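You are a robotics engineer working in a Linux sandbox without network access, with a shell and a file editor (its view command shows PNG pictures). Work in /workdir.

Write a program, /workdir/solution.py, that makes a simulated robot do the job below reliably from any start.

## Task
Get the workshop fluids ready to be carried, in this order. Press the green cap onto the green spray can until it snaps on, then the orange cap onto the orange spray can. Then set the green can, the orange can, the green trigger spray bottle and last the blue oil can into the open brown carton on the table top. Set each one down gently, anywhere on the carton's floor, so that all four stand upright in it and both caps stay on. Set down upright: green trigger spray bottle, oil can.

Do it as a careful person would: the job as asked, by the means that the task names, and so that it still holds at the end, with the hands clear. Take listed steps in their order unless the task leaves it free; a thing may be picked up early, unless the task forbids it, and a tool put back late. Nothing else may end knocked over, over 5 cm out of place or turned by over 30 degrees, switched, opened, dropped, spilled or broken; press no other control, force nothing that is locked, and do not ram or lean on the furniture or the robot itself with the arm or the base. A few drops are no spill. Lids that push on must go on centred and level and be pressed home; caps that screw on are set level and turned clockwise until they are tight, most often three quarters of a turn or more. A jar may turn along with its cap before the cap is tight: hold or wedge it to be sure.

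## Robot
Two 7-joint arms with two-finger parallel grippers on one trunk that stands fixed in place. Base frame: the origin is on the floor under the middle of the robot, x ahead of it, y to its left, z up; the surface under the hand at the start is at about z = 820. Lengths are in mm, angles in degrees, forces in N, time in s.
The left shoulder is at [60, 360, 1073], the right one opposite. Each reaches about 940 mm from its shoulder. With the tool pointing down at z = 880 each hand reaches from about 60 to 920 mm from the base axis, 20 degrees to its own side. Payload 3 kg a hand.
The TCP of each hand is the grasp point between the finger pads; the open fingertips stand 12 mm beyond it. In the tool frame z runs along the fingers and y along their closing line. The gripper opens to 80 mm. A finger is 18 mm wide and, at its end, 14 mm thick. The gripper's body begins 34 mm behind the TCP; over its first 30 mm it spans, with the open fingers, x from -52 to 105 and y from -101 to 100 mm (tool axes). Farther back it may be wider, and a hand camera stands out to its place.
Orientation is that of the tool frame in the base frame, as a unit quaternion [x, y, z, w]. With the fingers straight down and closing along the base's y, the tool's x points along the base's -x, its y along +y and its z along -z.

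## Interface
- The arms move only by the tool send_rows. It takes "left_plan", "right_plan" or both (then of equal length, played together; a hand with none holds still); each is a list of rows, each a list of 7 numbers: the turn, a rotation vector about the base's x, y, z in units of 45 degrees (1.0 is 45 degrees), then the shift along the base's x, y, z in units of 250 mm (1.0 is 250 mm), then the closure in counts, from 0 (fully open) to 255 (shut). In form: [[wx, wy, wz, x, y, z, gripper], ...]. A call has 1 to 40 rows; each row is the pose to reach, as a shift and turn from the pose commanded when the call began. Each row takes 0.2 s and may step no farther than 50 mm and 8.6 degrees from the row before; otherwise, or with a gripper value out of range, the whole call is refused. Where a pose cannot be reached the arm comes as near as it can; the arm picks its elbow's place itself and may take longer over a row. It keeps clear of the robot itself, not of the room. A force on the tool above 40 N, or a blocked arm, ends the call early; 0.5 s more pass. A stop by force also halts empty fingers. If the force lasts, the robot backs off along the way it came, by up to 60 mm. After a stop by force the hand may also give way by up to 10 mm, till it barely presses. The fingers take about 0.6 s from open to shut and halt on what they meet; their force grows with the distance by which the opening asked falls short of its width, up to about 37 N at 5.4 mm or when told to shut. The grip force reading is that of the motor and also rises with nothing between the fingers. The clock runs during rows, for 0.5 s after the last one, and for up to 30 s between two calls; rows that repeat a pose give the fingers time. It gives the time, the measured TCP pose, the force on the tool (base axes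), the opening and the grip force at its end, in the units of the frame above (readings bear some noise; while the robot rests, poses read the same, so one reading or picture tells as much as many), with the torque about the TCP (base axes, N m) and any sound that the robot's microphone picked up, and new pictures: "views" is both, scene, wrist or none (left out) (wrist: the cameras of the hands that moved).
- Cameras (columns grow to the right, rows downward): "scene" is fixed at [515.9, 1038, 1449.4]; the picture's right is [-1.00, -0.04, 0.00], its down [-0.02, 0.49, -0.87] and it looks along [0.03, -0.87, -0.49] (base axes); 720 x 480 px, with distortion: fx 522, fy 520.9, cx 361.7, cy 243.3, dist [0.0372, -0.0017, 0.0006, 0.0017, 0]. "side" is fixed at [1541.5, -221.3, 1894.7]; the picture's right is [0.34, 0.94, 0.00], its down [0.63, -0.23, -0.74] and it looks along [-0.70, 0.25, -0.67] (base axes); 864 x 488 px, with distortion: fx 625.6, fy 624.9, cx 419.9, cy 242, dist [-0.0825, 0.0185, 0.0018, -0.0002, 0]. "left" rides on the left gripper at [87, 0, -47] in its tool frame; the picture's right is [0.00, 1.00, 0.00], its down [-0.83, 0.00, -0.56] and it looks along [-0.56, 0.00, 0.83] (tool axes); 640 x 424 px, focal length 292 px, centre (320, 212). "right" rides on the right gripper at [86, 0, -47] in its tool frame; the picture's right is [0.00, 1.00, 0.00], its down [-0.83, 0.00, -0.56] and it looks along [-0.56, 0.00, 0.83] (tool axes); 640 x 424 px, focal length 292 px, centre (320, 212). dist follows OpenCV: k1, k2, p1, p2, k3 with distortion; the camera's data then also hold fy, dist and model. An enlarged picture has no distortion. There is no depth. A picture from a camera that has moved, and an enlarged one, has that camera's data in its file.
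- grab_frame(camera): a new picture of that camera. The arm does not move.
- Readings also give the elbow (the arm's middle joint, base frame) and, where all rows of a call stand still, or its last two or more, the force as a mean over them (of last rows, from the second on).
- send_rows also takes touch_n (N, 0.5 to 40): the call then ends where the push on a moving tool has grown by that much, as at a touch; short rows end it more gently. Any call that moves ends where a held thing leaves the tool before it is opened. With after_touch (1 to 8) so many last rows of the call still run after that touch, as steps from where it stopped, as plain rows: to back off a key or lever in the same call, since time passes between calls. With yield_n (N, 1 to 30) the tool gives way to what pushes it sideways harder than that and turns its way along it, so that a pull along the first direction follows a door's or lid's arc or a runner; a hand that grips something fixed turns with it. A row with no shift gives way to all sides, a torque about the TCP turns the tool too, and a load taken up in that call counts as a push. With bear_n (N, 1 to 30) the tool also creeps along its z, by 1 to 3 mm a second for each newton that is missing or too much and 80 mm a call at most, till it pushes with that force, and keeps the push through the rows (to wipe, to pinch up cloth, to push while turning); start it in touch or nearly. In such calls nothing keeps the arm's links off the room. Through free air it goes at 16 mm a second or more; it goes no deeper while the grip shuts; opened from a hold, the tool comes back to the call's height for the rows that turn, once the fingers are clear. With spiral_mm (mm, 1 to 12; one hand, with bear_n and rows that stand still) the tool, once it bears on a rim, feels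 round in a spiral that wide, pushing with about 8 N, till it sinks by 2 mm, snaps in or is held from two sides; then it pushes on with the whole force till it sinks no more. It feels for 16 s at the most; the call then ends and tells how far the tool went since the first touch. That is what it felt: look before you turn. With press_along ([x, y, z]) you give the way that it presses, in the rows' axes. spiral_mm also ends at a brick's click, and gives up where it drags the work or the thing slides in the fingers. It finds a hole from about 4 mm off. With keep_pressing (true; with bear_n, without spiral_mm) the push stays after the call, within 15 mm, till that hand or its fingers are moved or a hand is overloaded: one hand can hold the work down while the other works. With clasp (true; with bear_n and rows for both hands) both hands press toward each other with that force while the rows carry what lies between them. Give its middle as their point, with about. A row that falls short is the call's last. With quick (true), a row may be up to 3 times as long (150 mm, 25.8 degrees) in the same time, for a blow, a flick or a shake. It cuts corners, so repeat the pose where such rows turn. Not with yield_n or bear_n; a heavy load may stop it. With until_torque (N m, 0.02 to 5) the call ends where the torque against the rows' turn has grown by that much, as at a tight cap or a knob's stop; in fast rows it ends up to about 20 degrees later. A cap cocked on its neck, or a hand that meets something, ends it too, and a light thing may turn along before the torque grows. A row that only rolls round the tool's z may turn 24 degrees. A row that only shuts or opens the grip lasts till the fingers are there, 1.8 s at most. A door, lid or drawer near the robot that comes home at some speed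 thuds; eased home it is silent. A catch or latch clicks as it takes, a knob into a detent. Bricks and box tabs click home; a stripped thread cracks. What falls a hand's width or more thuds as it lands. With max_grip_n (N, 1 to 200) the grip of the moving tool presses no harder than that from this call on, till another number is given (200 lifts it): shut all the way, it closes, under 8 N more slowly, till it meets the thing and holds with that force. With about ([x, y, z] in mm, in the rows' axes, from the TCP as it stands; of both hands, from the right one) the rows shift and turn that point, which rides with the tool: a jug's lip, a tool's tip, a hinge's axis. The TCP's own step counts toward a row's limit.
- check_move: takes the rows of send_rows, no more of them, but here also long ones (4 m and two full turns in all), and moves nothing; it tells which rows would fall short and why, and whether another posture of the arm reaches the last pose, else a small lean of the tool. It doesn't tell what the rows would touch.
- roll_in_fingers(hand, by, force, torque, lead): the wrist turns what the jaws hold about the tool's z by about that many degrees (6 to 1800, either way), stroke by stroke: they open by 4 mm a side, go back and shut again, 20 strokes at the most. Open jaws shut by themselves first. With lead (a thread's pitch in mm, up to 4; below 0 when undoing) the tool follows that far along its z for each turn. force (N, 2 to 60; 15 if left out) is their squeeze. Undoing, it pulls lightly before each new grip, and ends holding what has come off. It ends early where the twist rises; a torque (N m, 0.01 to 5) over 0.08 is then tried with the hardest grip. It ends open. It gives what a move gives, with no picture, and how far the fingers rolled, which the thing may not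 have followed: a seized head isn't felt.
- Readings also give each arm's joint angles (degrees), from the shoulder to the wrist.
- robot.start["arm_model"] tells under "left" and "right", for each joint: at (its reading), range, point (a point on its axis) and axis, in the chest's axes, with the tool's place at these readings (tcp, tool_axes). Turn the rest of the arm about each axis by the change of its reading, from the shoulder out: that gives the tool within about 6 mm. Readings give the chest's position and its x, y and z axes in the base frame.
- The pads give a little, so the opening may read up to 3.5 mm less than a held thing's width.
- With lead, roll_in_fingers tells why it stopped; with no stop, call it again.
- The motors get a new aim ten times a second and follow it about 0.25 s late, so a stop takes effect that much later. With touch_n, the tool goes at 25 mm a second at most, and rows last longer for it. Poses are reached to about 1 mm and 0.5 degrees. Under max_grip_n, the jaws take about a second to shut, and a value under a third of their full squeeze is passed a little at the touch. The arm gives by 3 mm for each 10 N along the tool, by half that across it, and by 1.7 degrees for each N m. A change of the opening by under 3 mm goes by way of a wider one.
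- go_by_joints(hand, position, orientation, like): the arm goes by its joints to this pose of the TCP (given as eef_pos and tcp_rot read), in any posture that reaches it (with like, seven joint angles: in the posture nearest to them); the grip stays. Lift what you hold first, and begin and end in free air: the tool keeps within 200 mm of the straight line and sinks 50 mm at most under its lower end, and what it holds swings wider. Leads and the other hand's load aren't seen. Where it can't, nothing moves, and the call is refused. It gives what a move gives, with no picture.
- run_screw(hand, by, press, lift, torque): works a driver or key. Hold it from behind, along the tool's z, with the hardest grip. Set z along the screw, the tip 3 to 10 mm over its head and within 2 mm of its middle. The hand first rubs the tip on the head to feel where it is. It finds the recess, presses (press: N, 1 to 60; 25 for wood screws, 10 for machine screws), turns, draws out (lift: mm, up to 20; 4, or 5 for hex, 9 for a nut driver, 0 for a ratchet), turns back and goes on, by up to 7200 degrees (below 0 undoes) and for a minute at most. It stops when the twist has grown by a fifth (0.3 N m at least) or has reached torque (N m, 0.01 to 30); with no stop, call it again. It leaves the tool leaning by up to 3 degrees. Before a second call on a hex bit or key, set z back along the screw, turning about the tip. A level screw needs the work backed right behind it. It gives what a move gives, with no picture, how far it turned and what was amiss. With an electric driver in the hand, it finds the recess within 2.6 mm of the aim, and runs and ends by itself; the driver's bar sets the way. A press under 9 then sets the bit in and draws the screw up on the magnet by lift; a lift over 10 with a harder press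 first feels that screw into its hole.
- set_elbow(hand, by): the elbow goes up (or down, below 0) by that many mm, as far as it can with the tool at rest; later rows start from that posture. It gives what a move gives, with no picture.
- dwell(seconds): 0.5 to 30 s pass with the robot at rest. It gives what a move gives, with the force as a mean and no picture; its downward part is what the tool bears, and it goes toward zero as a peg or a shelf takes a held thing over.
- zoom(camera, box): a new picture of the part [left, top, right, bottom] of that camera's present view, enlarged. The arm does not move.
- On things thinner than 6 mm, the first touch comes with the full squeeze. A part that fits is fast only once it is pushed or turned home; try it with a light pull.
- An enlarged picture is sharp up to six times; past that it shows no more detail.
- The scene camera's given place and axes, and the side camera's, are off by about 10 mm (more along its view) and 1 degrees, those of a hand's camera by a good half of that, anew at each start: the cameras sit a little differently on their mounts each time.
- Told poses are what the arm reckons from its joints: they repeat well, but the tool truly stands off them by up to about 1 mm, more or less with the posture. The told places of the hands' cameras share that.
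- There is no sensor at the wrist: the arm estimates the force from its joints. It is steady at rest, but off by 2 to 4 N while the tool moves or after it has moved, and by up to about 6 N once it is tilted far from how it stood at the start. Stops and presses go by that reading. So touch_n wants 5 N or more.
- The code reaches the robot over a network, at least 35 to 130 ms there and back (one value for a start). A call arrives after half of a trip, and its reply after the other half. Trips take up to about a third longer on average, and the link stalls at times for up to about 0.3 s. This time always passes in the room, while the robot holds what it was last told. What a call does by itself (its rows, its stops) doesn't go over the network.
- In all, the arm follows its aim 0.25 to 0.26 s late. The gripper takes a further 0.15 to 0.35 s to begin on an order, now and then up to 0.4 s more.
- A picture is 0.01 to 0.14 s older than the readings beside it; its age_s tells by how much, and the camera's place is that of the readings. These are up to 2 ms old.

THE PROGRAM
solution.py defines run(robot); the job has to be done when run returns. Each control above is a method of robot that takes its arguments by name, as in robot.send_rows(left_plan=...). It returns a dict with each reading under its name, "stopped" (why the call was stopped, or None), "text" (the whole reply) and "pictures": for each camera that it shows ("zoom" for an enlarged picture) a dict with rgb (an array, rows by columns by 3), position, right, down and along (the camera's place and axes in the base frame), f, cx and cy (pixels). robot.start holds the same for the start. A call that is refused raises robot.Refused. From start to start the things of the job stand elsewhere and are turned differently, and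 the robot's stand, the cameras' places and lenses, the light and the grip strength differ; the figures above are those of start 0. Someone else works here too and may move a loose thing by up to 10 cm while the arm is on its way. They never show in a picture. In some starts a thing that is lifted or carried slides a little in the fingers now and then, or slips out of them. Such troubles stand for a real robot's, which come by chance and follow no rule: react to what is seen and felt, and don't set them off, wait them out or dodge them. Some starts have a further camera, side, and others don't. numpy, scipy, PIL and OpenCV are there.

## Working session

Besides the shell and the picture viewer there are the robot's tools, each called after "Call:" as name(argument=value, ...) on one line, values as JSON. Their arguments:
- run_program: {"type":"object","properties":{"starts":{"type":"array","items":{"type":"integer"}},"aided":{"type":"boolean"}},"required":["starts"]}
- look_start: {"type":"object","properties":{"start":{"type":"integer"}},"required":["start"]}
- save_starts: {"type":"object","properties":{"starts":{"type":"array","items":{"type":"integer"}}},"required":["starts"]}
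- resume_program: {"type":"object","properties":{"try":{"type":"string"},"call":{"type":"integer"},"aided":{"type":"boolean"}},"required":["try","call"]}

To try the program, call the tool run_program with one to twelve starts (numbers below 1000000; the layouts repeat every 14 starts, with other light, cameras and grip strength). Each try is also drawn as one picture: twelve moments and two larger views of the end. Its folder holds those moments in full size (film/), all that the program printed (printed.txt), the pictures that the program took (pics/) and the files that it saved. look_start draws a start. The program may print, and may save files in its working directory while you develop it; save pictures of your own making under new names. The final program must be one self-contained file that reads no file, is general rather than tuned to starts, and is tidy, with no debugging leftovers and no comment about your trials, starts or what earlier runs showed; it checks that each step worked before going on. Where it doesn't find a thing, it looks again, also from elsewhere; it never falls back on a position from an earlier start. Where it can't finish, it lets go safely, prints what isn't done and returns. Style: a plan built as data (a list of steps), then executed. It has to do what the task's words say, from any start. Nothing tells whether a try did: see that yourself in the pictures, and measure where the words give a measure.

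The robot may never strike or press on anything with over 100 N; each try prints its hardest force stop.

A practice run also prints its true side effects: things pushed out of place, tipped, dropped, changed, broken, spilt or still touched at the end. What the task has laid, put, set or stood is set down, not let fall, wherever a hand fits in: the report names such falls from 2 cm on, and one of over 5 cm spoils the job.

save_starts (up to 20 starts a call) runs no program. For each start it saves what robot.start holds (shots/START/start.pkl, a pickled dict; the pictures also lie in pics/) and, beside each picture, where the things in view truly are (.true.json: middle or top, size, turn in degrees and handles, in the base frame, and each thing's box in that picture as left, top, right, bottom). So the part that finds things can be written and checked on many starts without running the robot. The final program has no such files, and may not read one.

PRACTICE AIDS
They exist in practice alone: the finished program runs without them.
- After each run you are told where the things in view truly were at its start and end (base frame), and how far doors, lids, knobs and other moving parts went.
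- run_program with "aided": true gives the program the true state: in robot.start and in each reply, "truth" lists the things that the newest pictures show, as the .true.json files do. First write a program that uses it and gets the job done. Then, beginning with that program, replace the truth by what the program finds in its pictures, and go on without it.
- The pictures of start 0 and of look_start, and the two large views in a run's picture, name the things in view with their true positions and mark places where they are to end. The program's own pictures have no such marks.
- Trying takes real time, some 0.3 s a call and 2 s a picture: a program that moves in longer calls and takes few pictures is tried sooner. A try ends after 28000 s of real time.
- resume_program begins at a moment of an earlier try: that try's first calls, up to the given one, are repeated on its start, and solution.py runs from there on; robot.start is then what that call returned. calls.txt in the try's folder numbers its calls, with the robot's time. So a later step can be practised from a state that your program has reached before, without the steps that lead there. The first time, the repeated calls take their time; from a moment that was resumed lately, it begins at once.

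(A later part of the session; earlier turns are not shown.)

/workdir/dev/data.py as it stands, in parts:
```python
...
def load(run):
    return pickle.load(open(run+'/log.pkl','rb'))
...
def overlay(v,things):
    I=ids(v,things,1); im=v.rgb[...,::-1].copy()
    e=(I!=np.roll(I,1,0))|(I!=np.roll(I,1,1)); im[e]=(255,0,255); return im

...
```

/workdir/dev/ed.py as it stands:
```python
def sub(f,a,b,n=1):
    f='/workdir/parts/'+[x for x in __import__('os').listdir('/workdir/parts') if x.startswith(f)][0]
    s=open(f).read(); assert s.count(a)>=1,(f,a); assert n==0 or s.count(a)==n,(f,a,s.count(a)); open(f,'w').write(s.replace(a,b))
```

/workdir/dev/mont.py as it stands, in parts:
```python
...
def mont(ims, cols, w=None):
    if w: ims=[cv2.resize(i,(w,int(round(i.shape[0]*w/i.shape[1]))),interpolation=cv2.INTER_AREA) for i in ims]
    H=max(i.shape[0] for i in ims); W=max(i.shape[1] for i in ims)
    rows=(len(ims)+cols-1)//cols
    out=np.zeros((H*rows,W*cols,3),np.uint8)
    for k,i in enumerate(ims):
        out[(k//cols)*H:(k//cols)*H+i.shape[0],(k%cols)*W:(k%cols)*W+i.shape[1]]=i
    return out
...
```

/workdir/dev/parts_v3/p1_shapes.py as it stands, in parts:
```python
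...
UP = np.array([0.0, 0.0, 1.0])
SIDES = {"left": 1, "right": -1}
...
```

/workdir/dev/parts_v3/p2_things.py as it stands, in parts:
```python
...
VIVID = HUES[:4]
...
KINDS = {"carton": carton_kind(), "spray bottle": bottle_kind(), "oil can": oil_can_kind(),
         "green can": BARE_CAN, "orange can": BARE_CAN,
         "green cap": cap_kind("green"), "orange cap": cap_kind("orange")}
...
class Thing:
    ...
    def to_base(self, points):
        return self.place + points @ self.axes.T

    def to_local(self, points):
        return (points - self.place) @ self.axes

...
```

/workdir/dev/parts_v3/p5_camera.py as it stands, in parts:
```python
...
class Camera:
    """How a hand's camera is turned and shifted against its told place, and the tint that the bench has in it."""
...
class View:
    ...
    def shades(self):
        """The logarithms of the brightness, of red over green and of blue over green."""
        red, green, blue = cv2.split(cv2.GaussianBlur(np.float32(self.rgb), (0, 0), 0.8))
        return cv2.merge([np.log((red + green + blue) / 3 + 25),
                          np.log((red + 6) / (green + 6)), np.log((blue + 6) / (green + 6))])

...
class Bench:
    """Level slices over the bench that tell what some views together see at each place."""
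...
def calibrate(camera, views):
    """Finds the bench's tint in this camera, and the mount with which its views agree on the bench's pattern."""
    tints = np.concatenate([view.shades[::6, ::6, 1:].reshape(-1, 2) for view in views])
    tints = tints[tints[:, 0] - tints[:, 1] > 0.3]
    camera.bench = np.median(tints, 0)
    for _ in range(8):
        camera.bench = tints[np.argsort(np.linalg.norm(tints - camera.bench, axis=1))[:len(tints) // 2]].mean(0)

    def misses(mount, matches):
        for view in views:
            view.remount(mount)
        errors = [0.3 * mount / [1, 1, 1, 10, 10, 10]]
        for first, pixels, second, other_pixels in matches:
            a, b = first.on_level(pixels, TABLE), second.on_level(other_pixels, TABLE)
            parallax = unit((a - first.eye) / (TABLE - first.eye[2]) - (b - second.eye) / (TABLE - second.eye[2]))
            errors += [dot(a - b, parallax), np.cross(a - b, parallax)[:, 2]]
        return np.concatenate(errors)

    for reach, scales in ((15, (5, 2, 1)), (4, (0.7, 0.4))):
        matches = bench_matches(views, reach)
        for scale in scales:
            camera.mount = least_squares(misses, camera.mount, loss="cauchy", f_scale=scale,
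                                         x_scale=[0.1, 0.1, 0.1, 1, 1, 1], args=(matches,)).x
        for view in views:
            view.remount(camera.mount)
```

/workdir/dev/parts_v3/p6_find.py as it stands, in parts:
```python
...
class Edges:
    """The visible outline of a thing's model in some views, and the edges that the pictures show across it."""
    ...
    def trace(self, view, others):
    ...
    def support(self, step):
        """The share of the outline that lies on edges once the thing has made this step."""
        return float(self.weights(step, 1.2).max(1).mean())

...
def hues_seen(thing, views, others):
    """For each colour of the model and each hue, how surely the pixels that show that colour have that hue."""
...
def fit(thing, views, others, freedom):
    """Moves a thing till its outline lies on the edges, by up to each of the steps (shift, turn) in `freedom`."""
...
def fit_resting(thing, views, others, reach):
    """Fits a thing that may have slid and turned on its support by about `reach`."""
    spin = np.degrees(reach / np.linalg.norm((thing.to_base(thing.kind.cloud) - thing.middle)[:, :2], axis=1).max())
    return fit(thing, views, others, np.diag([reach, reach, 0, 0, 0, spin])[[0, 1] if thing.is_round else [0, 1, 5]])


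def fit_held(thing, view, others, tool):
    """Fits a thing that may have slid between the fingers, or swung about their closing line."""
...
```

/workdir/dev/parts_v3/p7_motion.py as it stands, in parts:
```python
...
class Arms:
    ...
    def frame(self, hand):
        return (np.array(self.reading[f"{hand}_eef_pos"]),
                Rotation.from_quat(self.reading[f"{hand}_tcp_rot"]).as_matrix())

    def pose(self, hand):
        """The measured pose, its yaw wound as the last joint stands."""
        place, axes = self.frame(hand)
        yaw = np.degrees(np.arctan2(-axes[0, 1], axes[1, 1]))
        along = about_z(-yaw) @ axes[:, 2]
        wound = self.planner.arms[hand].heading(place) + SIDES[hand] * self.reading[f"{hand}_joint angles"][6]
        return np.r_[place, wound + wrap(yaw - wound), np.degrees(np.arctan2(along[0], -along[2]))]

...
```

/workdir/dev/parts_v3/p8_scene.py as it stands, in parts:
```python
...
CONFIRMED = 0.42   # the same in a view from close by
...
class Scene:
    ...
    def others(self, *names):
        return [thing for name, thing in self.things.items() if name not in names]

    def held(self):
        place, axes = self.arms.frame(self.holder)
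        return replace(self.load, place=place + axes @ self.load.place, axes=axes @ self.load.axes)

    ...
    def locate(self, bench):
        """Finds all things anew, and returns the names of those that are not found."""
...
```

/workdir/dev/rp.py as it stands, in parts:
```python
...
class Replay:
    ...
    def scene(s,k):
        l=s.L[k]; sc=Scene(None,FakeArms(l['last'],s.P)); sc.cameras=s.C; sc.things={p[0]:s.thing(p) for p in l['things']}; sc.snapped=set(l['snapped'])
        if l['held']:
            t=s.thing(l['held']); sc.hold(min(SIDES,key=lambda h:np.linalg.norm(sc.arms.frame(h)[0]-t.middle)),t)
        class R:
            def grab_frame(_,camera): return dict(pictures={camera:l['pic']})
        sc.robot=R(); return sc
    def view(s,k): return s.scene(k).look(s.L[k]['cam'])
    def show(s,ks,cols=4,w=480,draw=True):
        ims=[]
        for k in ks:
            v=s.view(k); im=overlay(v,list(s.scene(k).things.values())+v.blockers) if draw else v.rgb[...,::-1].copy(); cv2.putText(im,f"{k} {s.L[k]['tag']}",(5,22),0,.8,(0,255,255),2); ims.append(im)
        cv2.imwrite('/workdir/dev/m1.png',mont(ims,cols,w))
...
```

Call:
run_program(starts=[75,76,77,78,79,80,81,82,83,84,85,86])

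```text
start 75: the program ran to its end; ended at 305 s after 176 calls; force stops 0; side effects: none; picture: runs/022_start75/film.png
truly, at the start (base frame, mm): chain lube can middle [743.0, -397.0, 901.0], turned -109.0 degrees; brake cleaner can middle [667.0, 369.0, 901.0], turned 95.0 degrees; empty brake carton middle [809.0, 0.0, 865.0], turned -90.0 degrees; spray bottle middle [461.0, 231.0, 932.0], turned -133.0 degrees; oil can middle [598.0, 34.0, 913.0], turned 55.0 degrees; spray bottle trigger middle [482.0, 253.0, 1000.0], turned to -0.0 degrees (shut 0.0, open 20.0); lid middle [629.0, -250.0, 843.0], turned -90.0 degrees; lid middle [619.0, 250.0, 843.0], turned -90.0 degrees
truly, at the end (base frame, mm): chain lube can middle [857.0, -113.0, 904.0], turned -139.0 degrees; brake cleaner can middle [809.0, 3.0, 904.0], turned 120.0 degrees; empty brake carton middle [809.0, 0.0, 865.0], turned -90.0 degrees; spray bottle middle [756.0, -91.0, 935.0], turned -90.0 degrees; oil can middle [814.0, 89.0, 916.0], turned 149.0 degrees
truly, parts that move: spray bottle trigger turns from 0 (shut) to 20 (open) degrees: -0 at the start, -0 to -0 on the way, -0 at the end; red rebound knob turns from 0 (shut) to 180 (open) degrees: 0 at the start, 0 to 0 on the way, 0 at the end; sliding jaw slides from 0 (shut) to 125 (open) mm: 0 at the start, 0 to 0 on the way, 0 at the end

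start 76: the program ran to its end; ended at 297 s after 173 calls; force stops 0; side effects: none; picture: runs/022_start76/film.png
truly, at the start (base frame, mm): chain lube can middle [673.0, -381.0, 901.0], turned 89.0 degrees; brake cleaner can middle [519.0, 395.0, 901.0], turned 4.0 degrees; empty brake carton middle [590.0, 9.0, 865.0], turned -90.0 degrees; spray bottle middle [333.0, 101.0, 932.0], turned -73.0 degrees; oil can middle [321.0, -85.0, 913.0], turned 159.0 degrees; lid middle [410.0, -241.0, 843.0], turned -90.0 degrees; thru axle middle [710.0, 283.0, 864.0], turned -41.0 degrees; spray bottle trigger middle [324.0, 130.0, 1000.0], turned to -0.0 degrees (shut 0.0, open 20.0); red rebound knob middle [687.0, 360.0, 839.0], turned to 0.0 degrees (shut 0.0, open 180.0)
truly, at the end (base frame, mm): chain lube can middle [640.0, -107.0, 904.0], turned 118.0 degrees; brake cleaner can middle [540.0, 37.0, 904.0], turned -30.0 degrees; empty brake carton middle [590.0, 9.0, 865.0], turned -90.0 degrees; spray bottle middle [535.0, -77.0, 935.0], turned -90.0 degrees; oil can middle [623.0, 61.0, 916.0], turned 75.0 degrees
truly, parts that move: spray bottle trigger turns from 0 (shut) to 20 (open) degrees: -0 at the start, -0 to -0 on the way, -0 at the end; red rebound knob turns from 0 (shut) to 180 (open) degrees: 0 at the start, 0 to 0 on the way, 0 at the end; sliding jaw slides from 0 (shut) to 125 (open) mm: -0 at the start, -0 to -0 on the way, -0 at the end

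start 77: the program ran to its end; ended at 305 s after 175 calls; force stops 0; side effects: none; picture: runs/022_start77/film.png
truly, at the start (base frame, mm): chain lube can middle [782.0, -325.0, 901.0], turned -70.0 degrees; brake cleaner can middle [715.0, 305.0, 901.0], turned -95.0 degrees; empty brake carton middle [771.0, 48.0, 865.0], turned -96.0 degrees; spray bottle middle [600.0, 196.0, 932.0], turned 77.0 degrees; oil can middle [526.0, 24.0, 913.0], turned -48.0 degrees; spray bottle trigger middle [593.0, 166.0, 1000.0], turned to -0.0 degrees (shut 0.0, open 20.0); lid middle [600.0, 309.0, 843.0], turned -90.0 degrees; lid middle [610.0, -191.0, 843.0], turned -90.0 degrees
truly, at the end (base frame, mm): chain lube can middle [813.0, -12.0, 904.0], turned -5.0 degrees; brake cleaner can middle [835.0, 153.0, 904.0], turned -107.0 degrees; empty brake carton middle [771.0, 48.0, 865.0], turned -96.0 degrees; spray bottle middle [723.0, 120.0, 935.0], turned 83.0 degrees; oil can middle [736.0, -8.0, 916.0], turned -126.0 degrees
truly, parts that move: spray bottle trigger turns from 0 (shut) to 20 (open) degrees: -0 at the start, -0 to -0 on the way, -0 at the end; sliding jaw slides from 0 (shut) to 125 (open) mm: 0 at the start, 0 to 0 on the way, 0 at the end; red rebound knob turns from 0 (shut) to 180 (open) degrees: 0 at the start, 0 to 0 on the way, 0 at the end

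start 78: the program ran to its end; ended at 311 s after 176 calls; force stops 0; side effects: none; picture: runs/022_start78/film.png
truly, at the start (base frame, mm): chain lube can middle [628.0, -323.0, 901.0], turned -148.0 degrees; brake cleaner can middle [539.0, 222.0, 901.0], turned -178.0 degrees; empty brake carton middle [616.0, -1.0, 865.0], turned -101.0 degrees; spray bottle middle [393.0, 107.0, 932.0], turned 136.0 degrees; oil can middle [394.0, -61.0, 913.0], turned 96.0 degrees; spray bottle trigger middle [415.0, 86.0, 1000.0], turned to -0.0 degrees (shut 0.0, open 20.0); lid middle [450.0, 255.0, 843.0], turned -90.0 degrees; lid middle [460.0, -245.0, 843.0], turned -90.0 degrees; thru axle middle [760.0, 333.0, 864.0], turned -41.0 degrees
truly, at the end (base frame, mm): chain lube can middle [616.0, 1.0, 904.0], turned -119.0 degrees; brake cleaner can middle [588.0, 120.0, 904.0], turned 156.0 degrees; empty brake carton middle [616.0, -1.0, 865.0], turned -101.0 degrees; spray bottle middle [684.0, 78.0, 935.0], turned 94.0 degrees; oil can middle [595.0, -88.0, 916.0], turned -41.0 degrees
truly, parts that move: spray bottle trigger turns from 0 (shut) to 20 (open) degrees: -0 at the start, -0 to -0 on the way, -0 at the end; red rebound knob turns from 0 (shut) to 180 (open) degrees: 0 at the start, 0 to 0 on the way, 0 at the end; sliding jaw slides from 0 (shut) to 125 (open) mm: 0 at the start, 0 to 0 on the way, 0 at the end

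start 79: the program ran to its end; ended at 308 s after 174 calls; force stops 0; side effects: none; picture: runs/022_start79/film.png
truly, at the start (base frame, mm): chain lube can middle [823.0, -388.0, 901.0], turned 94.0 degrees; brake cleaner can middle [698.0, 429.0, 901.0], turned -83.0 degrees; empty brake carton middle [792.0, 40.0, 865.0], turned -88.0 degrees; spray bottle middle [524.0, 166.0, 932.0], turned -18.0 degrees; oil can middle [578.0, -20.0, 913.0], turned 89.0 degrees; spray bottle trigger middle [495.0, 176.0, 1000.0], turned to -0.0 degrees (shut 0.0, open 20.0); lid middle [610.0, -165.0, 843.0], turned -90.0 degrees; lid middle [600.0, 335.0, 843.0], turned -90.0 degrees
truly, at the end (base frame, mm): chain lube can middle [840.0, -64.0, 904.0], turned 151.0 degrees; brake cleaner can middle [745.0, -40.0, 904.0], turned -150.0 degrees; empty brake carton middle [792.0, 40.0, 865.0], turned -88.0 degrees; spray bottle middle [822.0, 41.0, 935.0], turned 166.0 degrees; oil can middle [792.0, 129.0, 916.0], turned 151.0 degrees
truly, parts that move: spray bottle trigger turns from 0 (shut) to 20 (open) degrees: -0 at the start, -0 to -0 on the way, -0 at the end; sliding jaw slides from 0 (shut) to 125 (open) mm: -0 at the start, -0 to -0 on the way, -0 at the end; red rebound knob turns from 0 (shut) to 180 (open) degrees: 0 at the start, 0 to 0 on the way, 0 at the end

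start 80: the program ran to its end; ended at 314 s after 174 calls; force stops 0; side effects: none; picture: runs/022_start80/film.png
truly, at the start (base frame, mm): chain lube can middle [659.0, -475.0, 901.0], turned 149.0 degrees; brake cleaner can middle [543.0, 415.0, 901.0], turned 65.0 degrees; empty brake carton middle [639.0, 5.0, 865.0], turned 87.0 degrees; spray bottle middle [388.0, 122.0, 932.0], turned 180.0 degrees; oil can middle [363.0, -52.0, 913.0], turned -9.0 degrees; spray bottle trigger middle [419.0, 122.0, 1000.0], turned to -0.0 degrees (shut 0.0, open 20.0); lid middle [459.0, 250.0, 843.0], turned -90.0 degrees; lid middle [469.0, -250.0, 843.0], turned -90.0 degrees; thru axle middle [710.0, 383.0, 864.0], turned -41.0 degrees
truly, at the end (base frame, mm): chain lube can middle [588.0, -23.0, 904.0], turned -174.0 degrees; brake cleaner can middle [690.0, 111.0, 904.0], turned 42.0 degrees; empty brake carton middle [639.0, 5.0, 865.0], turned 87.0 degrees; spray bottle middle [587.0, 99.0, 935.0], turned 87.0 degrees; oil can middle [671.0, -47.0, 916.0], turned -78.0 degrees
truly, parts that move: spray bottle trigger turns from 0 (shut) to 20 (open) degrees: -0 at the start, -0 to -0 on the way, -0 at the end; red rebound knob turns from 0 (shut) to 180 (open) degrees: 0 at the start, 0 to 0 on the way, 0 at the end; sliding jaw slides from 0 (shut) to 125 (open) mm: 0 at the start, 0 to 0 on the way, 0 at the end

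start 81: the program ran to its end; ended at 313 s after 175 calls; force stops 0; side effects: none; picture: runs/022_start81/film.png
truly, at the start (base frame, mm): chain lube can middle [412.0, -426.0, 901.0], turned 161.0 degrees; brake cleaner can middle [798.0, 169.0, 901.0], turned -41.0 degrees; empty brake carton middle [614.0, -143.0, 865.0], turned 45.0 degrees; spray bottle middle [510.0, 142.0, 932.0], turned 0.0 degrees; oil can middle [399.0, -56.0, 913.0], turned -38.0 degrees; spray bottle trigger middle [479.0, 142.0, 1000.0], turned to -0.0 degrees (shut 0.0, open 20.0); lid middle [696.0, 201.0, 843.0], turned -135.0 degrees; lid middle [349.0, -160.0, 843.0], turned -135.0 degrees; parts brush middle [580.0, -495.0, 837.0], turned -125.0 degrees; slide gauge middle [696.0, -309.0, 826.0], turned -135.0 degrees; sliding jaw middle [752.0, -278.0, 828.0], slid to 0.0 (shut 0.0, open 125.0)
truly, at the end (base frame, mm): chain lube can middle [726.0, -103.0, 904.0], turned -173.0 degrees; brake cleaner can middle [652.0, -28.0, 904.0], turned -56.0 degrees; empty brake carton middle [614.0, -143.0, 865.0], turned 45.0 degrees; spray bottle middle [641.0, -170.0, 935.0], turned 89.0 degrees; oil can middle [557.0, -219.0, 916.0], turned 150.0 degrees; spray bottle trigger middle [640.0, -200.0, 1003.0], turned to -0.0 degrees (shut 0.0, open 20.0); parts brush middle [580.0, -495.0, 837.0], turned -125.0 degrees
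truly, parts that move: spray bottle trigger turns from 0 (shut) to 20 (open) degrees: -0 at the start, -0 to -0 on the way, -0 at the end; sliding jaw slides from 0 (shut) to 125 (open) mm: 0 at the start, 0 to 0 on the way, 0 at the end; red rebound knob turns from 0 (shut) to 180 (open) degrees: 0 at the start, 0 to 0 on the way, 0 at the end

start 82: the program ran to its end; ended at 594 s after 337 calls; force stops 0; side effects: none; picture: runs/022_start82/film.png
truly, at the start (base frame, mm): chain lube can middle [872.0, -519.0, 901.0], turned 25.0 degrees; brake cleaner can middle [674.0, 278.0, 901.0], turned -69.0 degrees; empty brake carton middle [790.0, -129.0, 865.0], turned -90.0 degrees; spray bottle middle [618.0, -40.0, 932.0], turned 179.0 degrees; oil can middle [611.0, -208.0, 913.0], turned -99.0 degrees; spray bottle trigger middle [649.0, -41.0, 1000.0], turned to -0.0 degrees (shut 0.0, open 20.0); lid middle [600.0, 121.0, 843.0], turned -90.0 degrees; lid middle [610.0, -379.0, 843.0], turned -90.0 degrees
truly, at the end (base frame, mm): chain lube can middle [835.0, -133.0, 904.0], turned 90.0 degrees; brake cleaner can middle [842.0, -245.0, 904.0], turned -88.0 degrees; empty brake carton middle [790.0, -129.0, 865.0], turned -90.0 degrees; spray bottle middle [745.0, -194.0, 935.0], turned -60.0 degrees; oil can middle [796.0, -34.0, 916.0], turned 166.0 degrees
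truly, parts that move: spray bottle trigger turns from 0 (shut) to 20 (open) degrees: -0 at the start, -0 to -0 on the way, -0 at the end; red rebound knob turns from 0 (shut) to 180 (open) degrees: 0 at the start, 0 to 0 on the way, 0 at the end; sliding jaw slides from 0 (shut) to 125 (open) mm: 0 at the start, 0 to 0 on the way, 0 at the end
41 trouble: the oil can is not where it was
95 trouble: the right hand has nothing in its fingers
284 trouble: the oil can is not where it was
381 trouble: the oil can is not where it was
467 trouble: the oil can is not where it was

start 83: the program ran to its end; ended at 309 s after 177 calls; force stops 0; side effects: none; picture: runs/022_start83/film.png
truly, at the start (base frame, mm): chain lube can middle [827.0, -302.0, 901.0], turned -38.0 degrees; brake cleaner can middle [635.0, 447.0, 901.0], turned 164.0 degrees; empty brake carton middle [786.0, -47.0, 865.0], turned -79.0 degrees; spray bottle middle [683.0, 323.0, 932.0], turned -103.0 degrees; oil can middle [523.0, 95.0, 913.0], turned 6.0 degrees; spray bottle trigger middle [690.0, 353.0, 1000.0], turned to -0.0 degrees (shut 0.0, open 20.0); lid middle [600.0, 282.0, 843.0], turned -90.0 degrees; lid middle [610.0, -218.0, 843.0], turned -90.0 degrees
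truly, at the end (base frame, mm): chain lube can middle [842.0, -95.0, 904.0], turned 9.0 degrees; brake cleaner can middle [816.0, 73.0, 904.0], turned 166.0 degrees; empty brake carton middle [786.0, -47.0, 865.0], turned -79.0 degrees; spray bottle middle [724.0, 9.0, 935.0], turned -64.0 degrees; oil can middle [770.0, -109.0, 916.0], turned -110.0 degrees
truly, parts that move: spray bottle trigger turns from 0 (shut) to 20 (open) degrees: -0 at the start, -0 to -0 on the way, -0 at the end; sliding jaw slides from 0 (shut) to 125 (open) mm: 0 at the start, 0 to 0 on the way, 0 at the end; red rebound knob turns from 0 (shut) to 180 (open) degrees: 0 at the start, 0 to 0 on the way, 0 at the end

start 84: the program ran to its end; ended at 297 s after 169 calls; force stops 0; side effects: none; picture: runs/022_start84/film.png
truly, at the start (base frame, mm): chain lube can middle [792.0, -263.0, 901.0], turned 49.0 degrees; brake cleaner can middle [670.0, 584.0, 901.0], turned -109.0 degrees; empty brake carton middle [790.0, 94.0, 865.0], turned -90.0 degrees; spray bottle middle [550.0, 215.0, 932.0], turned -99.0 degrees; oil can middle [516.0, 69.0, 913.0], turned -179.0 degrees; spray bottle trigger middle [555.0, 246.0, 1000.0], turned to -0.0 degrees (shut 0.0, open 20.0); lid middle [610.0, -156.0, 843.0], turned -90.0 degrees; lid middle [600.0, 344.0, 843.0], turned -90.0 degrees
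truly, at the end (base frame, mm): chain lube can middle [836.0, -18.0, 904.0], turned 9.0 degrees; brake cleaner can middle [738.0, -13.0, 904.0], turned -143.0 degrees; empty brake carton middle [790.0, 94.0, 865.0], turned -90.0 degrees; spray bottle middle [821.0, 93.0, 935.0], turned 165.0 degrees; oil can middle [793.0, 183.0, 916.0], turned 150.0 degrees
truly, parts that move: spray bottle trigger turns from 0 (shut) to 20 (open) degrees: -0 at the start, -0 to -0 on the way, -0 at the end; sliding jaw slides from 0 (shut) to 125 (open) mm: 0 at the start, 0 to 0 on the way, 0 at the end; red rebound knob turns from 0 (shut) to 180 (open) degrees: 0 at the start, 0 to 0 on the way, 0 at the end

start 85: the program ran to its end; ended at 308 s after 174 calls; force stops 0; side effects: none; picture: runs/022_start85/film.png
truly, at the start (base frame, mm): chain lube can middle [625.0, -455.0, 901.0], turned -115.0 degrees; brake cleaner can middle [444.0, 406.0, 901.0], turned 177.0 degrees; empty brake carton middle [640.0, -60.0, 865.0], turned -90.0 degrees; spray bottle middle [418.0, 60.0, 932.0], turned 158.0 degrees; oil can middle [417.0, -93.0, 913.0], turned -22.0 degrees; spray bottle trigger middle [446.0, 49.0, 1000.0], turned to -0.0 degrees (shut 0.0, open 20.0); thru axle middle [760.0, 233.0, 864.0], turned -41.0 degrees; lid middle [450.0, 190.0, 843.0], turned -90.0 degrees; lid middle [460.0, -310.0, 843.0], turned -90.0 degrees
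truly, at the end (base frame, mm): chain lube can middle [689.0, -85.0, 904.0], turned -76.0 degrees; brake cleaner can middle [590.0, 49.0, 904.0], turned 143.0 degrees; empty brake carton middle [640.0, -60.0, 865.0], turned -90.0 degrees; spray bottle middle [694.0, 27.0, 935.0], turned 90.0 degrees; oil can middle [605.0, -109.0, 916.0], turned -105.0 degrees
truly, parts that move: spray bottle trigger turns from 0 (shut) to 20 (open) degrees: -0 at the start, -0 to -0 on the way, -0 at the end; red rebound knob turns from 0 (shut) to 180 (open) degrees: 0 at the start, 0 to 0 on the way, 0 at the end; sliding jaw slides from 0 (shut) to 125 (open) mm: 0 at the start, 0 to 0 on the way, 0 at the end

start 86: the program ran to its end; ended at 298 s after 168 calls; force stops 0; side effects: none; picture: runs/022_start86/film.png
truly, at the start (base frame, mm): chain lube can middle [401.0, -332.0, 901.0], turned 118.0 degrees; brake cleaner can middle [742.0, 191.0, 901.0], turned -26.0 degrees; empty brake carton middle [655.0, -55.0, 865.0], turned -135.0 degrees; spray bottle middle [590.0, 230.0, 932.0], turned -52.0 degrees; oil can middle [453.0, 109.0, 913.0], turned 53.0 degrees; spray bottle trigger middle [571.0, 254.0, 1000.0], turned to -0.0 degrees (shut 0.0, open 20.0); lid middle [362.0, -79.0, 843.0], turned -135.0 degrees; lid middle [709.0, 281.0, 843.0], turned -135.0 degrees; parts brush middle [580.0, -495.0, 837.0], turned -125.0 degrees; slide gauge middle [709.0, -228.0, 826.0], turned -135.0 degrees
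truly, at the end (base frame, mm): chain lube can middle [611.0, -169.0, 904.0], turned 127.0 degrees; brake cleaner can middle [656.0, -55.0, 904.0], turned -66.0 degrees; empty brake carton middle [655.0, -55.0, 865.0], turned -136.0 degrees; spray bottle middle [551.0, -83.0, 935.0], turned 45.0 degrees; oil can middle [719.0, 7.0, 916.0], turned 106.0 degrees; parts brush middle [580.0, -495.0, 837.0], turned -125.0 degrees
truly, parts that move: spray bottle trigger turns from 0 (shut) to 20 (open) degrees: -0 at the start, -0 to -0 on the way, -0 at the end; sliding jaw slides from 0 (shut) to 125 (open) mm: 0 at the start, 0 to 0 on the way, 0 at the end; red rebound knob turns from 0 (shut) to 180 (open) degrees: 0 at the start, 0 to 0 on the way, 0 at the end
```

```bash
cd /workdir/dev; export OPENBLAS_NUM_THREADS=1; grep -n "locate\|trouble" -B1 ../runs/022_start82/trace.txt | grep -v "survey\|^--" | cut -c1-250; python - <<'E'
exec(open('/workdir/dev/rp.py').read().split("if __name__")[0])
R=Replay('022_start82'); L=open('/workdir/runs/022_start82/trace.txt').read().split('\n')
ks=[int(L[i-1].split()[1]) for i,l in enumerate(L) if 'not where' in l]; print(ks)
R.show([2,4,6]+ks[:3],3,426)
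for k in ks:
    sc=R.scene(k); t=sc.things['oil can']; v=R.view(k); r=fit_resting(t,[v],sc.others('oil can'),10); print(k,r.merit,r.size,{c:(len(h[c]),h[c].mean().round(2)) for c,h in hues_seen(r.thing,[v],sc.others('oil can')).items() if c in VIVID},v.camera.bench)
E
```

```text
18:locate 12 missing [] carton[790, -127, 820]y90t0 spray bottle[608, -39, 820]y178t0 oil can[605, -235, 820]y-99t0 green cap[608, -378, 820]y0t0 green can[872, -518, 820]y0t0 orange cap[600, 121, 820]y0t0 orange can[674, 278, 820]y0t0
24-look 12 right take
25:## trouble: the oil can is not where it was
46:locate 12 missing [] carton[790, -127, 820]y90t0 spray bottle[609, -39, 820]y179t0 oil can[605, -235, 820]y-99t0 green cap[609, -378, 820]y0t0 green can[872, -518, 820]y0t0 orange cap[600, 120, 820]y0t0 orange can[674, 278, 820]y0t0
58-95.2 r [607.3, -377.2, 966.4, 99.8, 28.1] F[-1.9, -1.8, -0.9] w64.4  
59:## trouble: the right hand has nothing in its fingers
82:locate 12 missing [] carton[790, -127, 820]y90t0 spray bottle[609, -39, 820]y179t0 oil can[605, -235, 820]y-99t0 green can[872, -518, 820]y0t0 orange cap[600, 120, 820]y0t0 orange can[674, 278, 820]y0t0 green cap[682, -510, 820]y0t0
174-look 57 right pack
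175:## trouble: the oil can is not where it was
205:locate 12 missing [] carton[789, -127, 820]y90t0 spray bottle[609, -39, 820]y179t0 oil can[605, -235, 820]y-99t0 green can[835, -131, 823]y65t0 orange can[547, 221, 820]y-15t0
230-look 77 right take
231:## trouble: the oil can is not where it was
252:locate 12 missing [] carton[789, -127, 820]y90t0 spray bottle[609, -39, 820]y179t0 oil can[605, -235, 820]y-99t0 green can[835, -131, 823]y65t0 orange can[842, -243, 823]y-20t0
280-look 95 right take
281:## trouble: the oil can is not where it was
302:locate 12 missing [] carton[789, -128, 820]y90t0 oil can[605, -235, 820]y-99t0 green can[834, -132, 823]y65t0 orange can[842, -243, 823]y-20t0 spray bottle[749, -201, 823]y-61t0
349:locate 12 missing [] carton[789, -128, 820]y90t0 green can[834, -132, 823]y65t0 orange can[842, -243, 823]y-20t0 spray bottle[749, -201, 823]y-61t0 oil can[767, -25, 823]y165t0
[12, 57, 77, 95]
12 0.037765853 160 {'blue': (145, np.float32(0.06))} [ 0.2 -0.2]
57 0.004274376 113 {'blue': (70, np.float32(0.01))} [ 0.2 -0.2]
77 0.2149495 271 {'blue': (79, np.float32(0.19))} [ 0.2 -0.2]
95 0.060609892 284 {'blue': (58, np.float32(0.04))} [ 0.2 -0.2]
```

View /workdir/dev/m1.png

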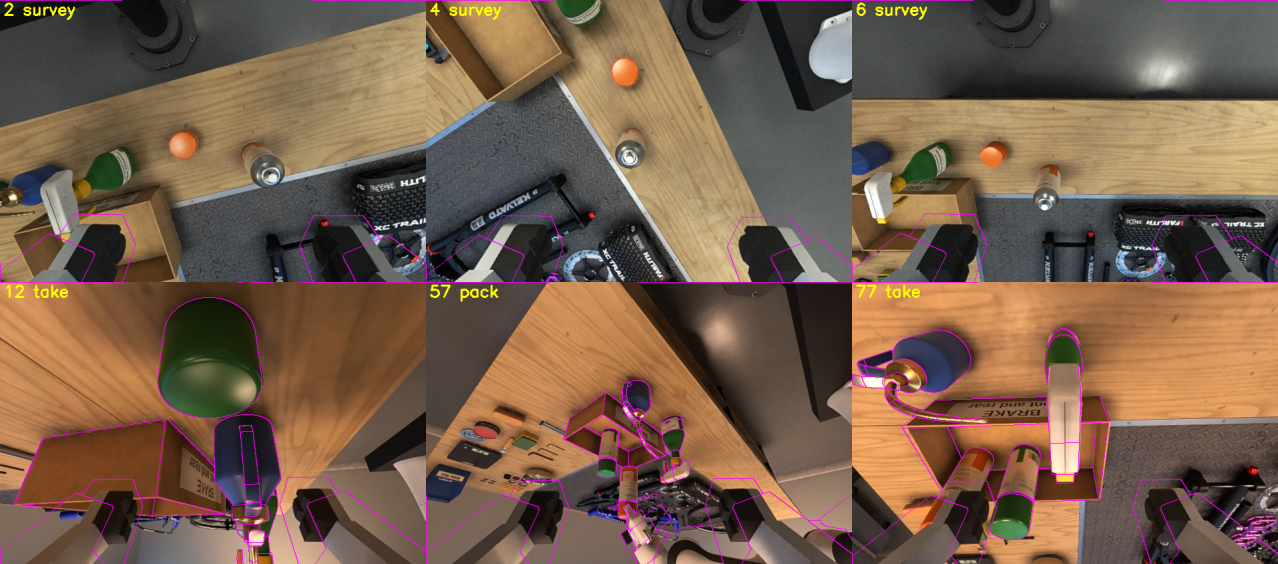

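```bash
cd /workdir/dev; export OPENBLAS_NUM_THREADS=1; cat > t30.py <<'E'
exec(open('/workdir/dev/rp.py').read().split("if __name__")[0])
import os
f='/workdir/dev/cache/tints.pkl'; T=pickle.load(open(f,'rb')) if os.path.exists(f) else {}
for run in sorted(glob.glob('/workdir/runs/01[239]_*')+glob.glob('/workdir/runs/02[1-9]_*')):
    run=run.split('/')[-1]
    if (run,'left') in T or not os.path.exists(f'/workdir/runs/{run}/log.pkl'): continue
    try: R=Replay(run); V=[R.view(k) for k in range(12)]
    except Exception as e: print(run,e); continue
    for h in SIDES: T[run,h]=(np.concatenate([v.shades[::12,::12].reshape(-1,3) for v in V if v.camera is R.C[h]]),R.C[h].bench)
pickle.dump(T,open(f,'wb'))
def new(t):
    t=t[:,1:]; t=t[np.argsort(t[:,1]-t[:,0])[:len(t)*3//10]]; b=np.median(t,0)
    for _ in range(8): b=t[np.argsort(np.linalg.norm(t-b,axis=1))[:len(t)//2]].mean(0)
    return b
np.set_printoptions(precision=2)
rows=sorted((np.linalg.norm(new(t)-b),k,b,new(t),(np.linalg.norm(t[:,1:]-new(t),axis=1)<.1).mean()) for k,(t,b) in T.items())
for r in rows[-8:]: print(round(r[0],2),*r[1:])
print(len(rows),np.percentile([r[0] for r in rows],[50,90]),np.percentile([r[4] for r in rows],[0,10,50,100]),np.min([r[3] for r in rows],0),np.max([r[3] for r in rows],0))
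E
python t30.py
```

```text
0.03 ('022_start86', 'right') [ 0.12 -0.26] [ 0.14 -0.28] 0.4545610425240055
0.03 ('013_start39', 'right') [ 0.18 -0.31] [ 0.2  -0.33] 0.4294410150891632
0.03 ('022_start78', 'right') [ 0.22 -0.36] [ 0.24 -0.39] 0.37448559670781895
0.04 ('021_start64', 'right') [ 0.2  -0.32] [ 0.23 -0.35] 0.38434499314128945
0.04 ('022_start76', 'right') [ 0.19 -0.31] [ 0.22 -0.34] 0.4417866941015089
0.04 ('021_start67', 'right') [ 0.19 -0.31] [ 0.22 -0.35] 0.3912037037037037
0.04 ('013_start44', 'right') [ 0.14 -0.27] [ 0.17 -0.3 ] 0.43329903978052126
0.37 ('022_start82', 'right') [ 0.19 -0.16] [ 0.38 -0.48] 0.3029835390946502
112 [0.01 0.03] [0.26 0.28 0.33 0.48] [ 0.13 -0.48] [ 0.38 -0.24]
```

```bash
cd /workdir/dev; export OPENBLAS_NUM_THREADS=1; python - <<'E'
from ed import sub
sub('p5','''    tints = tints[tints[:, 0] - tints[:, 1] > 0.3]
    camera.bench = np.median(tints, 0)
    for _ in range(8):
        camera.bench = tints[np.argsort(np.linalg.norm(tints - camera.bench, axis=1))[:len(tints) // 2]].mean(0)
''','''    warmth = tints[:, 0] - tints[:, 1]
    camera.bench = np.median(tints[warmth >= np.quantile(warmth, 0.75)], 0)
    for _ in range(12):
        camera.bench = tints[np.argsort(np.linalg.norm(tints - camera.bench, axis=1))[:len(tints) // 5]].mean(0)
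''')
s=open('t30.py').read()
s=s.replace('''t=t[:,1:]; t=t[np.argsort(t[:,1]-t[:,0])[:len(t)*3//10]]; b=np.median(t,0)
    for _ in range(8): b=t[np.argsort(np.linalg.norm(t-b,axis=1))[:len(t)//2]].mean(0)''','''t=t[:,1:]; w=t[:,0]-t[:,1]; b=np.median(t[w>=np.quantile(w,.75)],0)
    for _ in range(12): b=t[np.argsort(np.linalg.norm(t-b,axis=1))[:len(t)//5]].mean(0)''')
open('t30.py','w').write(s)
E
python t30.py | tail -4; cat t20.py; cat > t31.py <<'E'
exec(open('/workdir/dev/rp.py').read().split("if __name__")[0])
R=Replay('022_start82'); V=[R.view(k) for k in range(12)]
calibrate(R.C['right'],[v for v in V if v.camera is R.C['right']]); print(R.C['right'].bench)
out={}
for k,l in enumerate(R.L):
    if l['cam']!='right' or l['tag']=='survey': continue
    sc=R.scene(k); v=R.view(k)
    for t in sc.things.values():
        r=fit_resting(t,[v],sc.others(t.name),6)
        if r.size>80: out.setdefault(t.name,[]).append(round(float(r.merit),2))
print(out)
E
python t31.py
```

```text
0.01 ('022_start76', 'right') [ 0.19 -0.31] [ 0.19 -0.31] 0.44607338820301784
0.01 ('013_start44', 'right') [ 0.14 -0.27] [ 0.14 -0.27] 0.4058641975308642
0.36 ('022_start82', 'right') [ 0.19 -0.16] [ 0.37 -0.47] 0.30212620027434844
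112 [0. 0.] [0.26 0.28 0.33 0.46] [ 0.12 -0.47] [ 0.37 -0.23]
exec(open('/workdir/dev/rp.py').read().split("if __name__")[0])
# merits of true things in the first and the last survey
runs=[r.split('/')[-2] for p in sys.argv[1:] for r in sorted(glob.glob('/workdir/runs/'+p+'/log.pkl'))]
SH={'carton':'box','spray bottle':'bot','oil can':'oil','green can':'G','orange can':'O','green cap':'g','orange cap':'o'}
for run in runs:
    R=Replay(run); gs=[list(g) for t,g in itertools.groupby(range(len(R.L)),key=lambda k:R.L[k]['tag']=='survey') if t]
    V=[R.view(k) for k in gs[0]]; sc=R.scene(gs[0][-1]+1); out=run[4:]+' n%d bench%3d '%(len(V),np.median(V[2].rgb[...,0][V[2].hues['wood']>.9]))
    for n in KINDS: out+=' %s %2.0f'%(SH[n],100*fit_resting(sc.things[n],V,sc.others(),10).merit)
    ks=gs[-1][-12:]; sc=R.scene(ks[0]); V=[R.view(k) for k in ks]; out+=' | n%d'%len(gs[-1])
    for n in KINDS:
        if n in sc.things: out+=' %s %2.0f'%(SH[n],100*fit_resting(sc.things[n],V,sc.others(),10).merit)
    print(out,flush=True)
[ 0.4 -0.5]
{'carton': [0.73, 0.75, 0.66, 0.72, 0.73, 0.59, 0.55, 0.56, 0.63, 0.9, 0.93, 0.58, 0.62, 0.69, 0.8, 0.8, 0.56, 0.52], 'oil can': [0.59, 0.64, 0.63, 0.59, 0.77, 0.74, 0.78, 0.71, 0.73, 0.86, 0.83, 0.83, 0.8], 'green can': [0.77, 0.7, 0.89, 0.87, 0.75, 0.9, 0.81, 0.79, 0.74, 0.85, 0.88, 0.84, 0.88], 'spray bottle': [0.5, 0.63, 0.64, 0.62, 0.63, 0.62, 0.65, 0.57, 0.5], 'orange can': [0.83, 0.76, 0.86, 0.81, 0.82]}
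```

```bash
cd /workdir/dev; export OPENBLAS_NUM_THREADS=1; cat > t32.py <<'E'
exec(open('/workdir/dev/rp.py').read().split("if __name__")[0])
runs=[r.split('/')[-1] for r in sorted(glob.glob('/workdir/runs/02[12]_*'))]
def spoil(rgb,p,rng):
    im=np.float32(rgb)*np.float32([p[0],1,p[1]])*p[2]
    if p[3]>.3: im=cv2.GaussianBlur(im,(0,0),p[3])
    return np.uint8(np.clip(im+rng.normal(0,p[4],im.shape),0,255))
def case(seed):
    rng=np.random.default_rng(seed); run=runs[rng.integers(len(runs))]; R=Replay(run)
    ps={h:(np.exp(rng.uniform(-.12,.12)),np.exp(rng.uniform(-.15,.15)),np.exp(rng.uniform(-.4,.25)),rng.uniform(0,1.1),rng.uniform(0,6)) for h in SIDES}
    for l in R.L: l['pic']=dict(l['pic'],rgb=spoil(l['pic']['rgb'],ps[l['cam']],rng)) if l is not None else None
    R.C={h:Camera() for h in SIDES}; V=[R.view(k) for k in range(12)]
    for c in R.C.values(): calibrate(c,[v for v in V if v.camera is c])
    return R,V,run,ps
if __name__=='__main__':
  t0=time.time(); seed=int(sys.argv[1])
  while time.time()-t0<float(sys.argv[2]):
    R,V,run,ps=case(seed); sc=R.scene(0); miss=sc.locate(Bench(V)); ref=R.scene(12).things
    err={n:round(float(np.linalg.norm(t.place-ref[n].place))) for n,t in sc.things.items()}
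    low=[]
    for k,l in enumerate(R.L):
        if l['tag'] not in('take','let_go','cap','pack'): continue
        s=R.scene(k); v=R.view(k); p=s.arms.frame(l['cam'])[0]
        t=s.things['carton'] if l['tag']=='pack' else min(s.others('carton'),key=lambda t:np.linalg.norm((t.middle-p)[:2]))
        r=fit_resting(t,[v],s.others(t.name),10)
        if r.size>45 and r.merit<CONFIRMED: low.append((k,l['tag'],t.name,round(float(r.merit),2)))
        if s.load and l['cam']==s.holder and (m:=fit_held(s.held(),v,s.others(),s.arms.frame(s.holder)).merit)<.35: low.append((k,'held',s.load.name,round(float(m),2)))
    bad={n:e for n,e in err.items() if e>5}
    print(seed,run[4:],*((miss,bad,low,[np.round(p,2).tolist() for p in ps.values()]) if miss or bad or low else ('ok',)),flush=True); seed+=1
E
(timeout 570 python t32.py 100 500 > o1.txt 2>&1 &) ; timeout 570 python t32.py 200 500 > o2.txt 2>&1; sleep 5; grep -c ok o1.txt o2.txt; grep -hv "ok$" o1.txt o2.txt | cut -c1-330
```

```text
o1.txt:30
o2.txt:29
100 start81 [] {} [(25, 'pack', 'carton', 0.4), (35, 'pack', 'carton', 0.37), (40, 'pack', 'carton', 0.39)] [[1.02, 0.94, 0.69, 1.07, 3.58], [1.07, 1.13, 1.05, 0.21, 5.89]]
102 start73 [] {'carton': 6} [(25, 'pack', 'carton', 0.37), (40, 'pack', 'carton', 0.38)] [[1.02, 1.1, 0.81, 0.75, 2.78], [1.1, 1.02, 1.28, 0.27, 0.66]]
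107 start65 [] {} [(36, 'let_go', 'spray bottle', 0.0)] [[0.99, 1.0, 1.08, 0.54, 0.46], [0.98, 1.16, 0.75, 0.9, 1.38]]
119 start73 [] {'carton': 6} [(25, 'pack', 'carton', 0.37), (40, 'pack', 'carton', 0.39)] [[1.06, 1.1, 0.74, 0.83, 0.14], [1.02, 0.87, 0.96, 1.08, 0.81]]
122 start83 [] {} [(40, 'pack', 'carton', 0.42)] [[0.93, 0.96, 0.77, 0.9, 3.03], [1.07, 0.88, 1.21, 1.02, 0.19]]
125 start73 [] {'carton': 6} [(25, 'pack', 'carton', 0.41), (40, 'pack', 'carton', 0.42)] [[1.0, 0.97, 0.75, 0.11, 4.68], [1.07, 1.12, 0.83, 0.13, 3.66]]
132 start83 [] {} [(40, 'pack', 'carton', 0.4)] [[1.08, 1.08, 1.19, 0.92, 3.66], [1.01, 1.14, 1.26, 0.32, 5.92]]
207 start65 [] {} [(36, 'let_go', 'spray bottle', 0.0)] [[1.0, 1.12, 0.97, 0.89, 2.88], [1.09, 0.94, 1.03, 1.1, 2.94]]
208 start84 [] {} [(36, 'let_go', 'spray bottle', 0.32)] [[1.04, 0.92, 0.96, 1.02, 4.74], [1.09, 1.14, 0.8, 0.16, 3.59]]
224 start82 [] {} [(75, 'pack', 'carton', 0.41)] [[0.94, 1.03, 0.72, 0.87, 3.81], [0.94, 1.14, 0.84, 0.2, 1.43]]
226 start84 [] {} [(36, 'let_go', 'spray bottle', 0.36)] [[1.05, 1.14, 1.15, 0.67, 0.64], [0.99, 0.87, 1.12, 0.72, 2.48]]
228 start78 [] {} [(35, 'pack', 'carton', 0.4)] [[0.99, 1.0, 0.81, 0.82, 1.91], [0.98, 1.15, 0.72, 1.08, 3.46]]
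233 start65 [] {} [(36, 'let_go', 'spray bottle', 0.0)] [[1.02, 0.89, 0.89, 0.16, 4.38], [0.89, 0.96, 0.77, 0.54, 5.28]]
234 start73 [] {'carton': 7} [(25, 'pack', 'carton', 0.41), (40, 'pack', 'carton', 0.38)] [[0.99, 0.94, 0.81, 0.55, 4.55], [1.09, 0.91, 0.9, 0.72, 5.99]]
235 start79 [] {} [(25, 'pack', 'carton', 0.42)] [[0.9, 0.88, 0.72, 0.98, 2.11], [1.08, 0.96, 1.0, 0.85, 4.2]]
```

```bash
cd /workdir/dev; export OPENBLAS_NUM_THREADS=1; python - <<'E'
exec(open('/workdir/dev/rp.py').read().split("if __name__")[0])
ims=[]
for run,k in (('021_start65',36),('022_start84',36),('022_start81',25)):
    R=Replay(run); sc=R.scene(k); v=R.view(k); name='spray bottle' if k==36 else 'carton'
    t=sc.things[name]; others=sc.others(name); r=fit_resting(t,[v],others,10)
    print(r.merit,r.size,{c:(len(h[c]),h[c].mean().round(2)) for c,h in hues_seen(r.thing,[v],others).items() if c in VIVID},Edges(r.thing,[v],others,5).support(np.zeros(6)))
    ims.append(overlay(v,[r.thing]+v.blockers))
cv2.imwrite('m1.png',mont(ims,3,426))
E
```

```text
0.0 133 {'yellow': (25, np.float32(0.0)), 'green': (4, np.float32(0.0))} 0.3852162949962602
0.65228945 134 {'yellow': (26, np.float32(0.71)), 'green': (4, np.float32(0.0))} 0.6507082186622083
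0.46558778088681135 131 {} 0.4623037915068891
```

View /workdir/dev/m1.png

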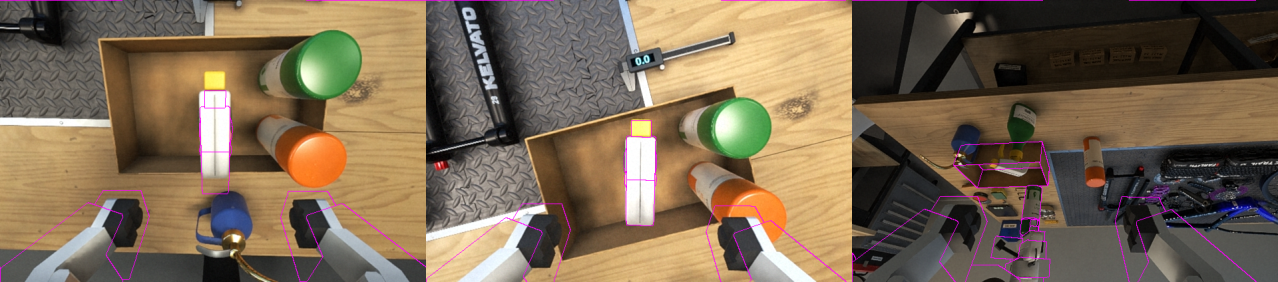

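```bash
cd /workdir/dev; export OPENBLAS_NUM_THREADS=1; cat > t33.py <<'E'
exec(open('/workdir/dev/rp.py').read().split("if __name__")[0])
rows=[]; ims=[]
for run in sorted(glob.glob('/workdir/runs/019_*')+glob.glob('/workdir/runs/02[1-9]_*')):
    R=Replay(run.split('/')[-1])
    for k,l in enumerate(R.L):
        if not l['held']: continue
        s=R.scene(k)
        if l['cam']!=s.holder: continue
        v=R.view(k); a=s.held(); T=s.arms.frame(s.holder); r=fit_held(a,v,s.others(),T); b=r.thing
        sw=Rotation.from_matrix(b.axes@a.axes.T).as_rotvec(degrees=True)@T[1][:,1]; d=b.to_base(a.to_local(T[0]))-T[0]
        rows.append((a.name,sw,np.linalg.norm(d),r.merit))
        if abs(sw)>1.5 or np.linalg.norm(d)>4 or r.merit<.45:
            c=T[1][:,1]; plain=fit(a,[v],s.others(),[np.r_[x,0,0,0] for x in (14*UP,6*np.cross(c,UP),2*c)])
            print(run[-7:],k,a.name,'lean %.0f swing %.1f'%(s.arms.pose(s.holder)[4],sw),d,'merit %.2f plain %.2f size %d'%(r.merit,plain.merit,r.size))
            if len(ims)<8: ims+=[overlay(v,[a])[60:400,150:490],overlay(v,[b])[60:400,150:490]]
for n in KINDS:
    x=np.array([r[1:] for r in rows if r[0]==n])
    if len(x): print(n,len(x),np.percentile(x[:,2],[0,10,50])*100)
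if ims: cv2.imwrite('m1.png',mont(ims,4,320))
E
python t33.py
```

```text
start60 48 spray bottle lean 15 swing 0.0 [ -1.2   2.5 -24.8] merit 0.51 plain 0.50 size 164
start62 19 orange cap lean -28 swing 0.0 [ -1.3   1.3 -14. ] merit 0.71 plain 0.71 size 33
start62 53 oil can lean -30 swing 0.0 [ 3.   0.2 -6.7] merit 0.78 plain 0.78 size 142
start63 19 orange cap lean -40 swing 0.0 [-2.2 -4.   0.9] merit 0.92 plain 0.92 size 38
start64 34 spray bottle lean -0 swing 0.0 [-0.1 -0.   4.6] merit 0.62 plain 0.62 size 132
start65 14 green cap lean 28 swing 0.0 [  2.   -0.3 -23.9] merit 0.89 plain 0.32 size 66
start65 34 spray bottle lean -15 swing -5.5 [-2.5 -0.6  3.6] merit 0.76 plain 0.66 size 103
start66 39 oil can lean 30 swing 0.0 [-0.4  1.7 -5.5] merit 0.54 plain 0.54 size 172
start68 34 spray bottle lean 15 swing 0.0 [-1.8 -1.8  3.7] merit 0.63 plain 0.63 size 150
start74 34 spray bottle lean 15 swing 0.0 [-0.3  0.4  4.3] merit 0.62 plain 0.62 size 176
start75 34 spray bottle lean 15 swing 0.0 [ 0.9 -2.6  5.8] merit 0.56 plain 0.56 size 155
start82 110 oil can lean -30 swing 0.0 [-1.6  0.6 -4.1] merit 0.78 plain 0.78 size 139
start84 19 orange cap lean -34 swing 0.0 [-0.1 -0.6  4.6] merit 0.94 plain 0.94 size 37
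start84 24 green can lean 34 swing 0.0 [-3.5  0.2  2.8] merit 0.83 plain 0.83 size 113
spray bottle 35 [50.6 55.9 61.9]
oil can 34 [53.7 55.8 63.9]
green can 37 [73.1 78.3 82.5]
orange can 38 [71.4 76.5 80.4]
green cap 74 [56.1 81.8 88.1]
orange cap 72 [69.6 75.5 85.7]
```

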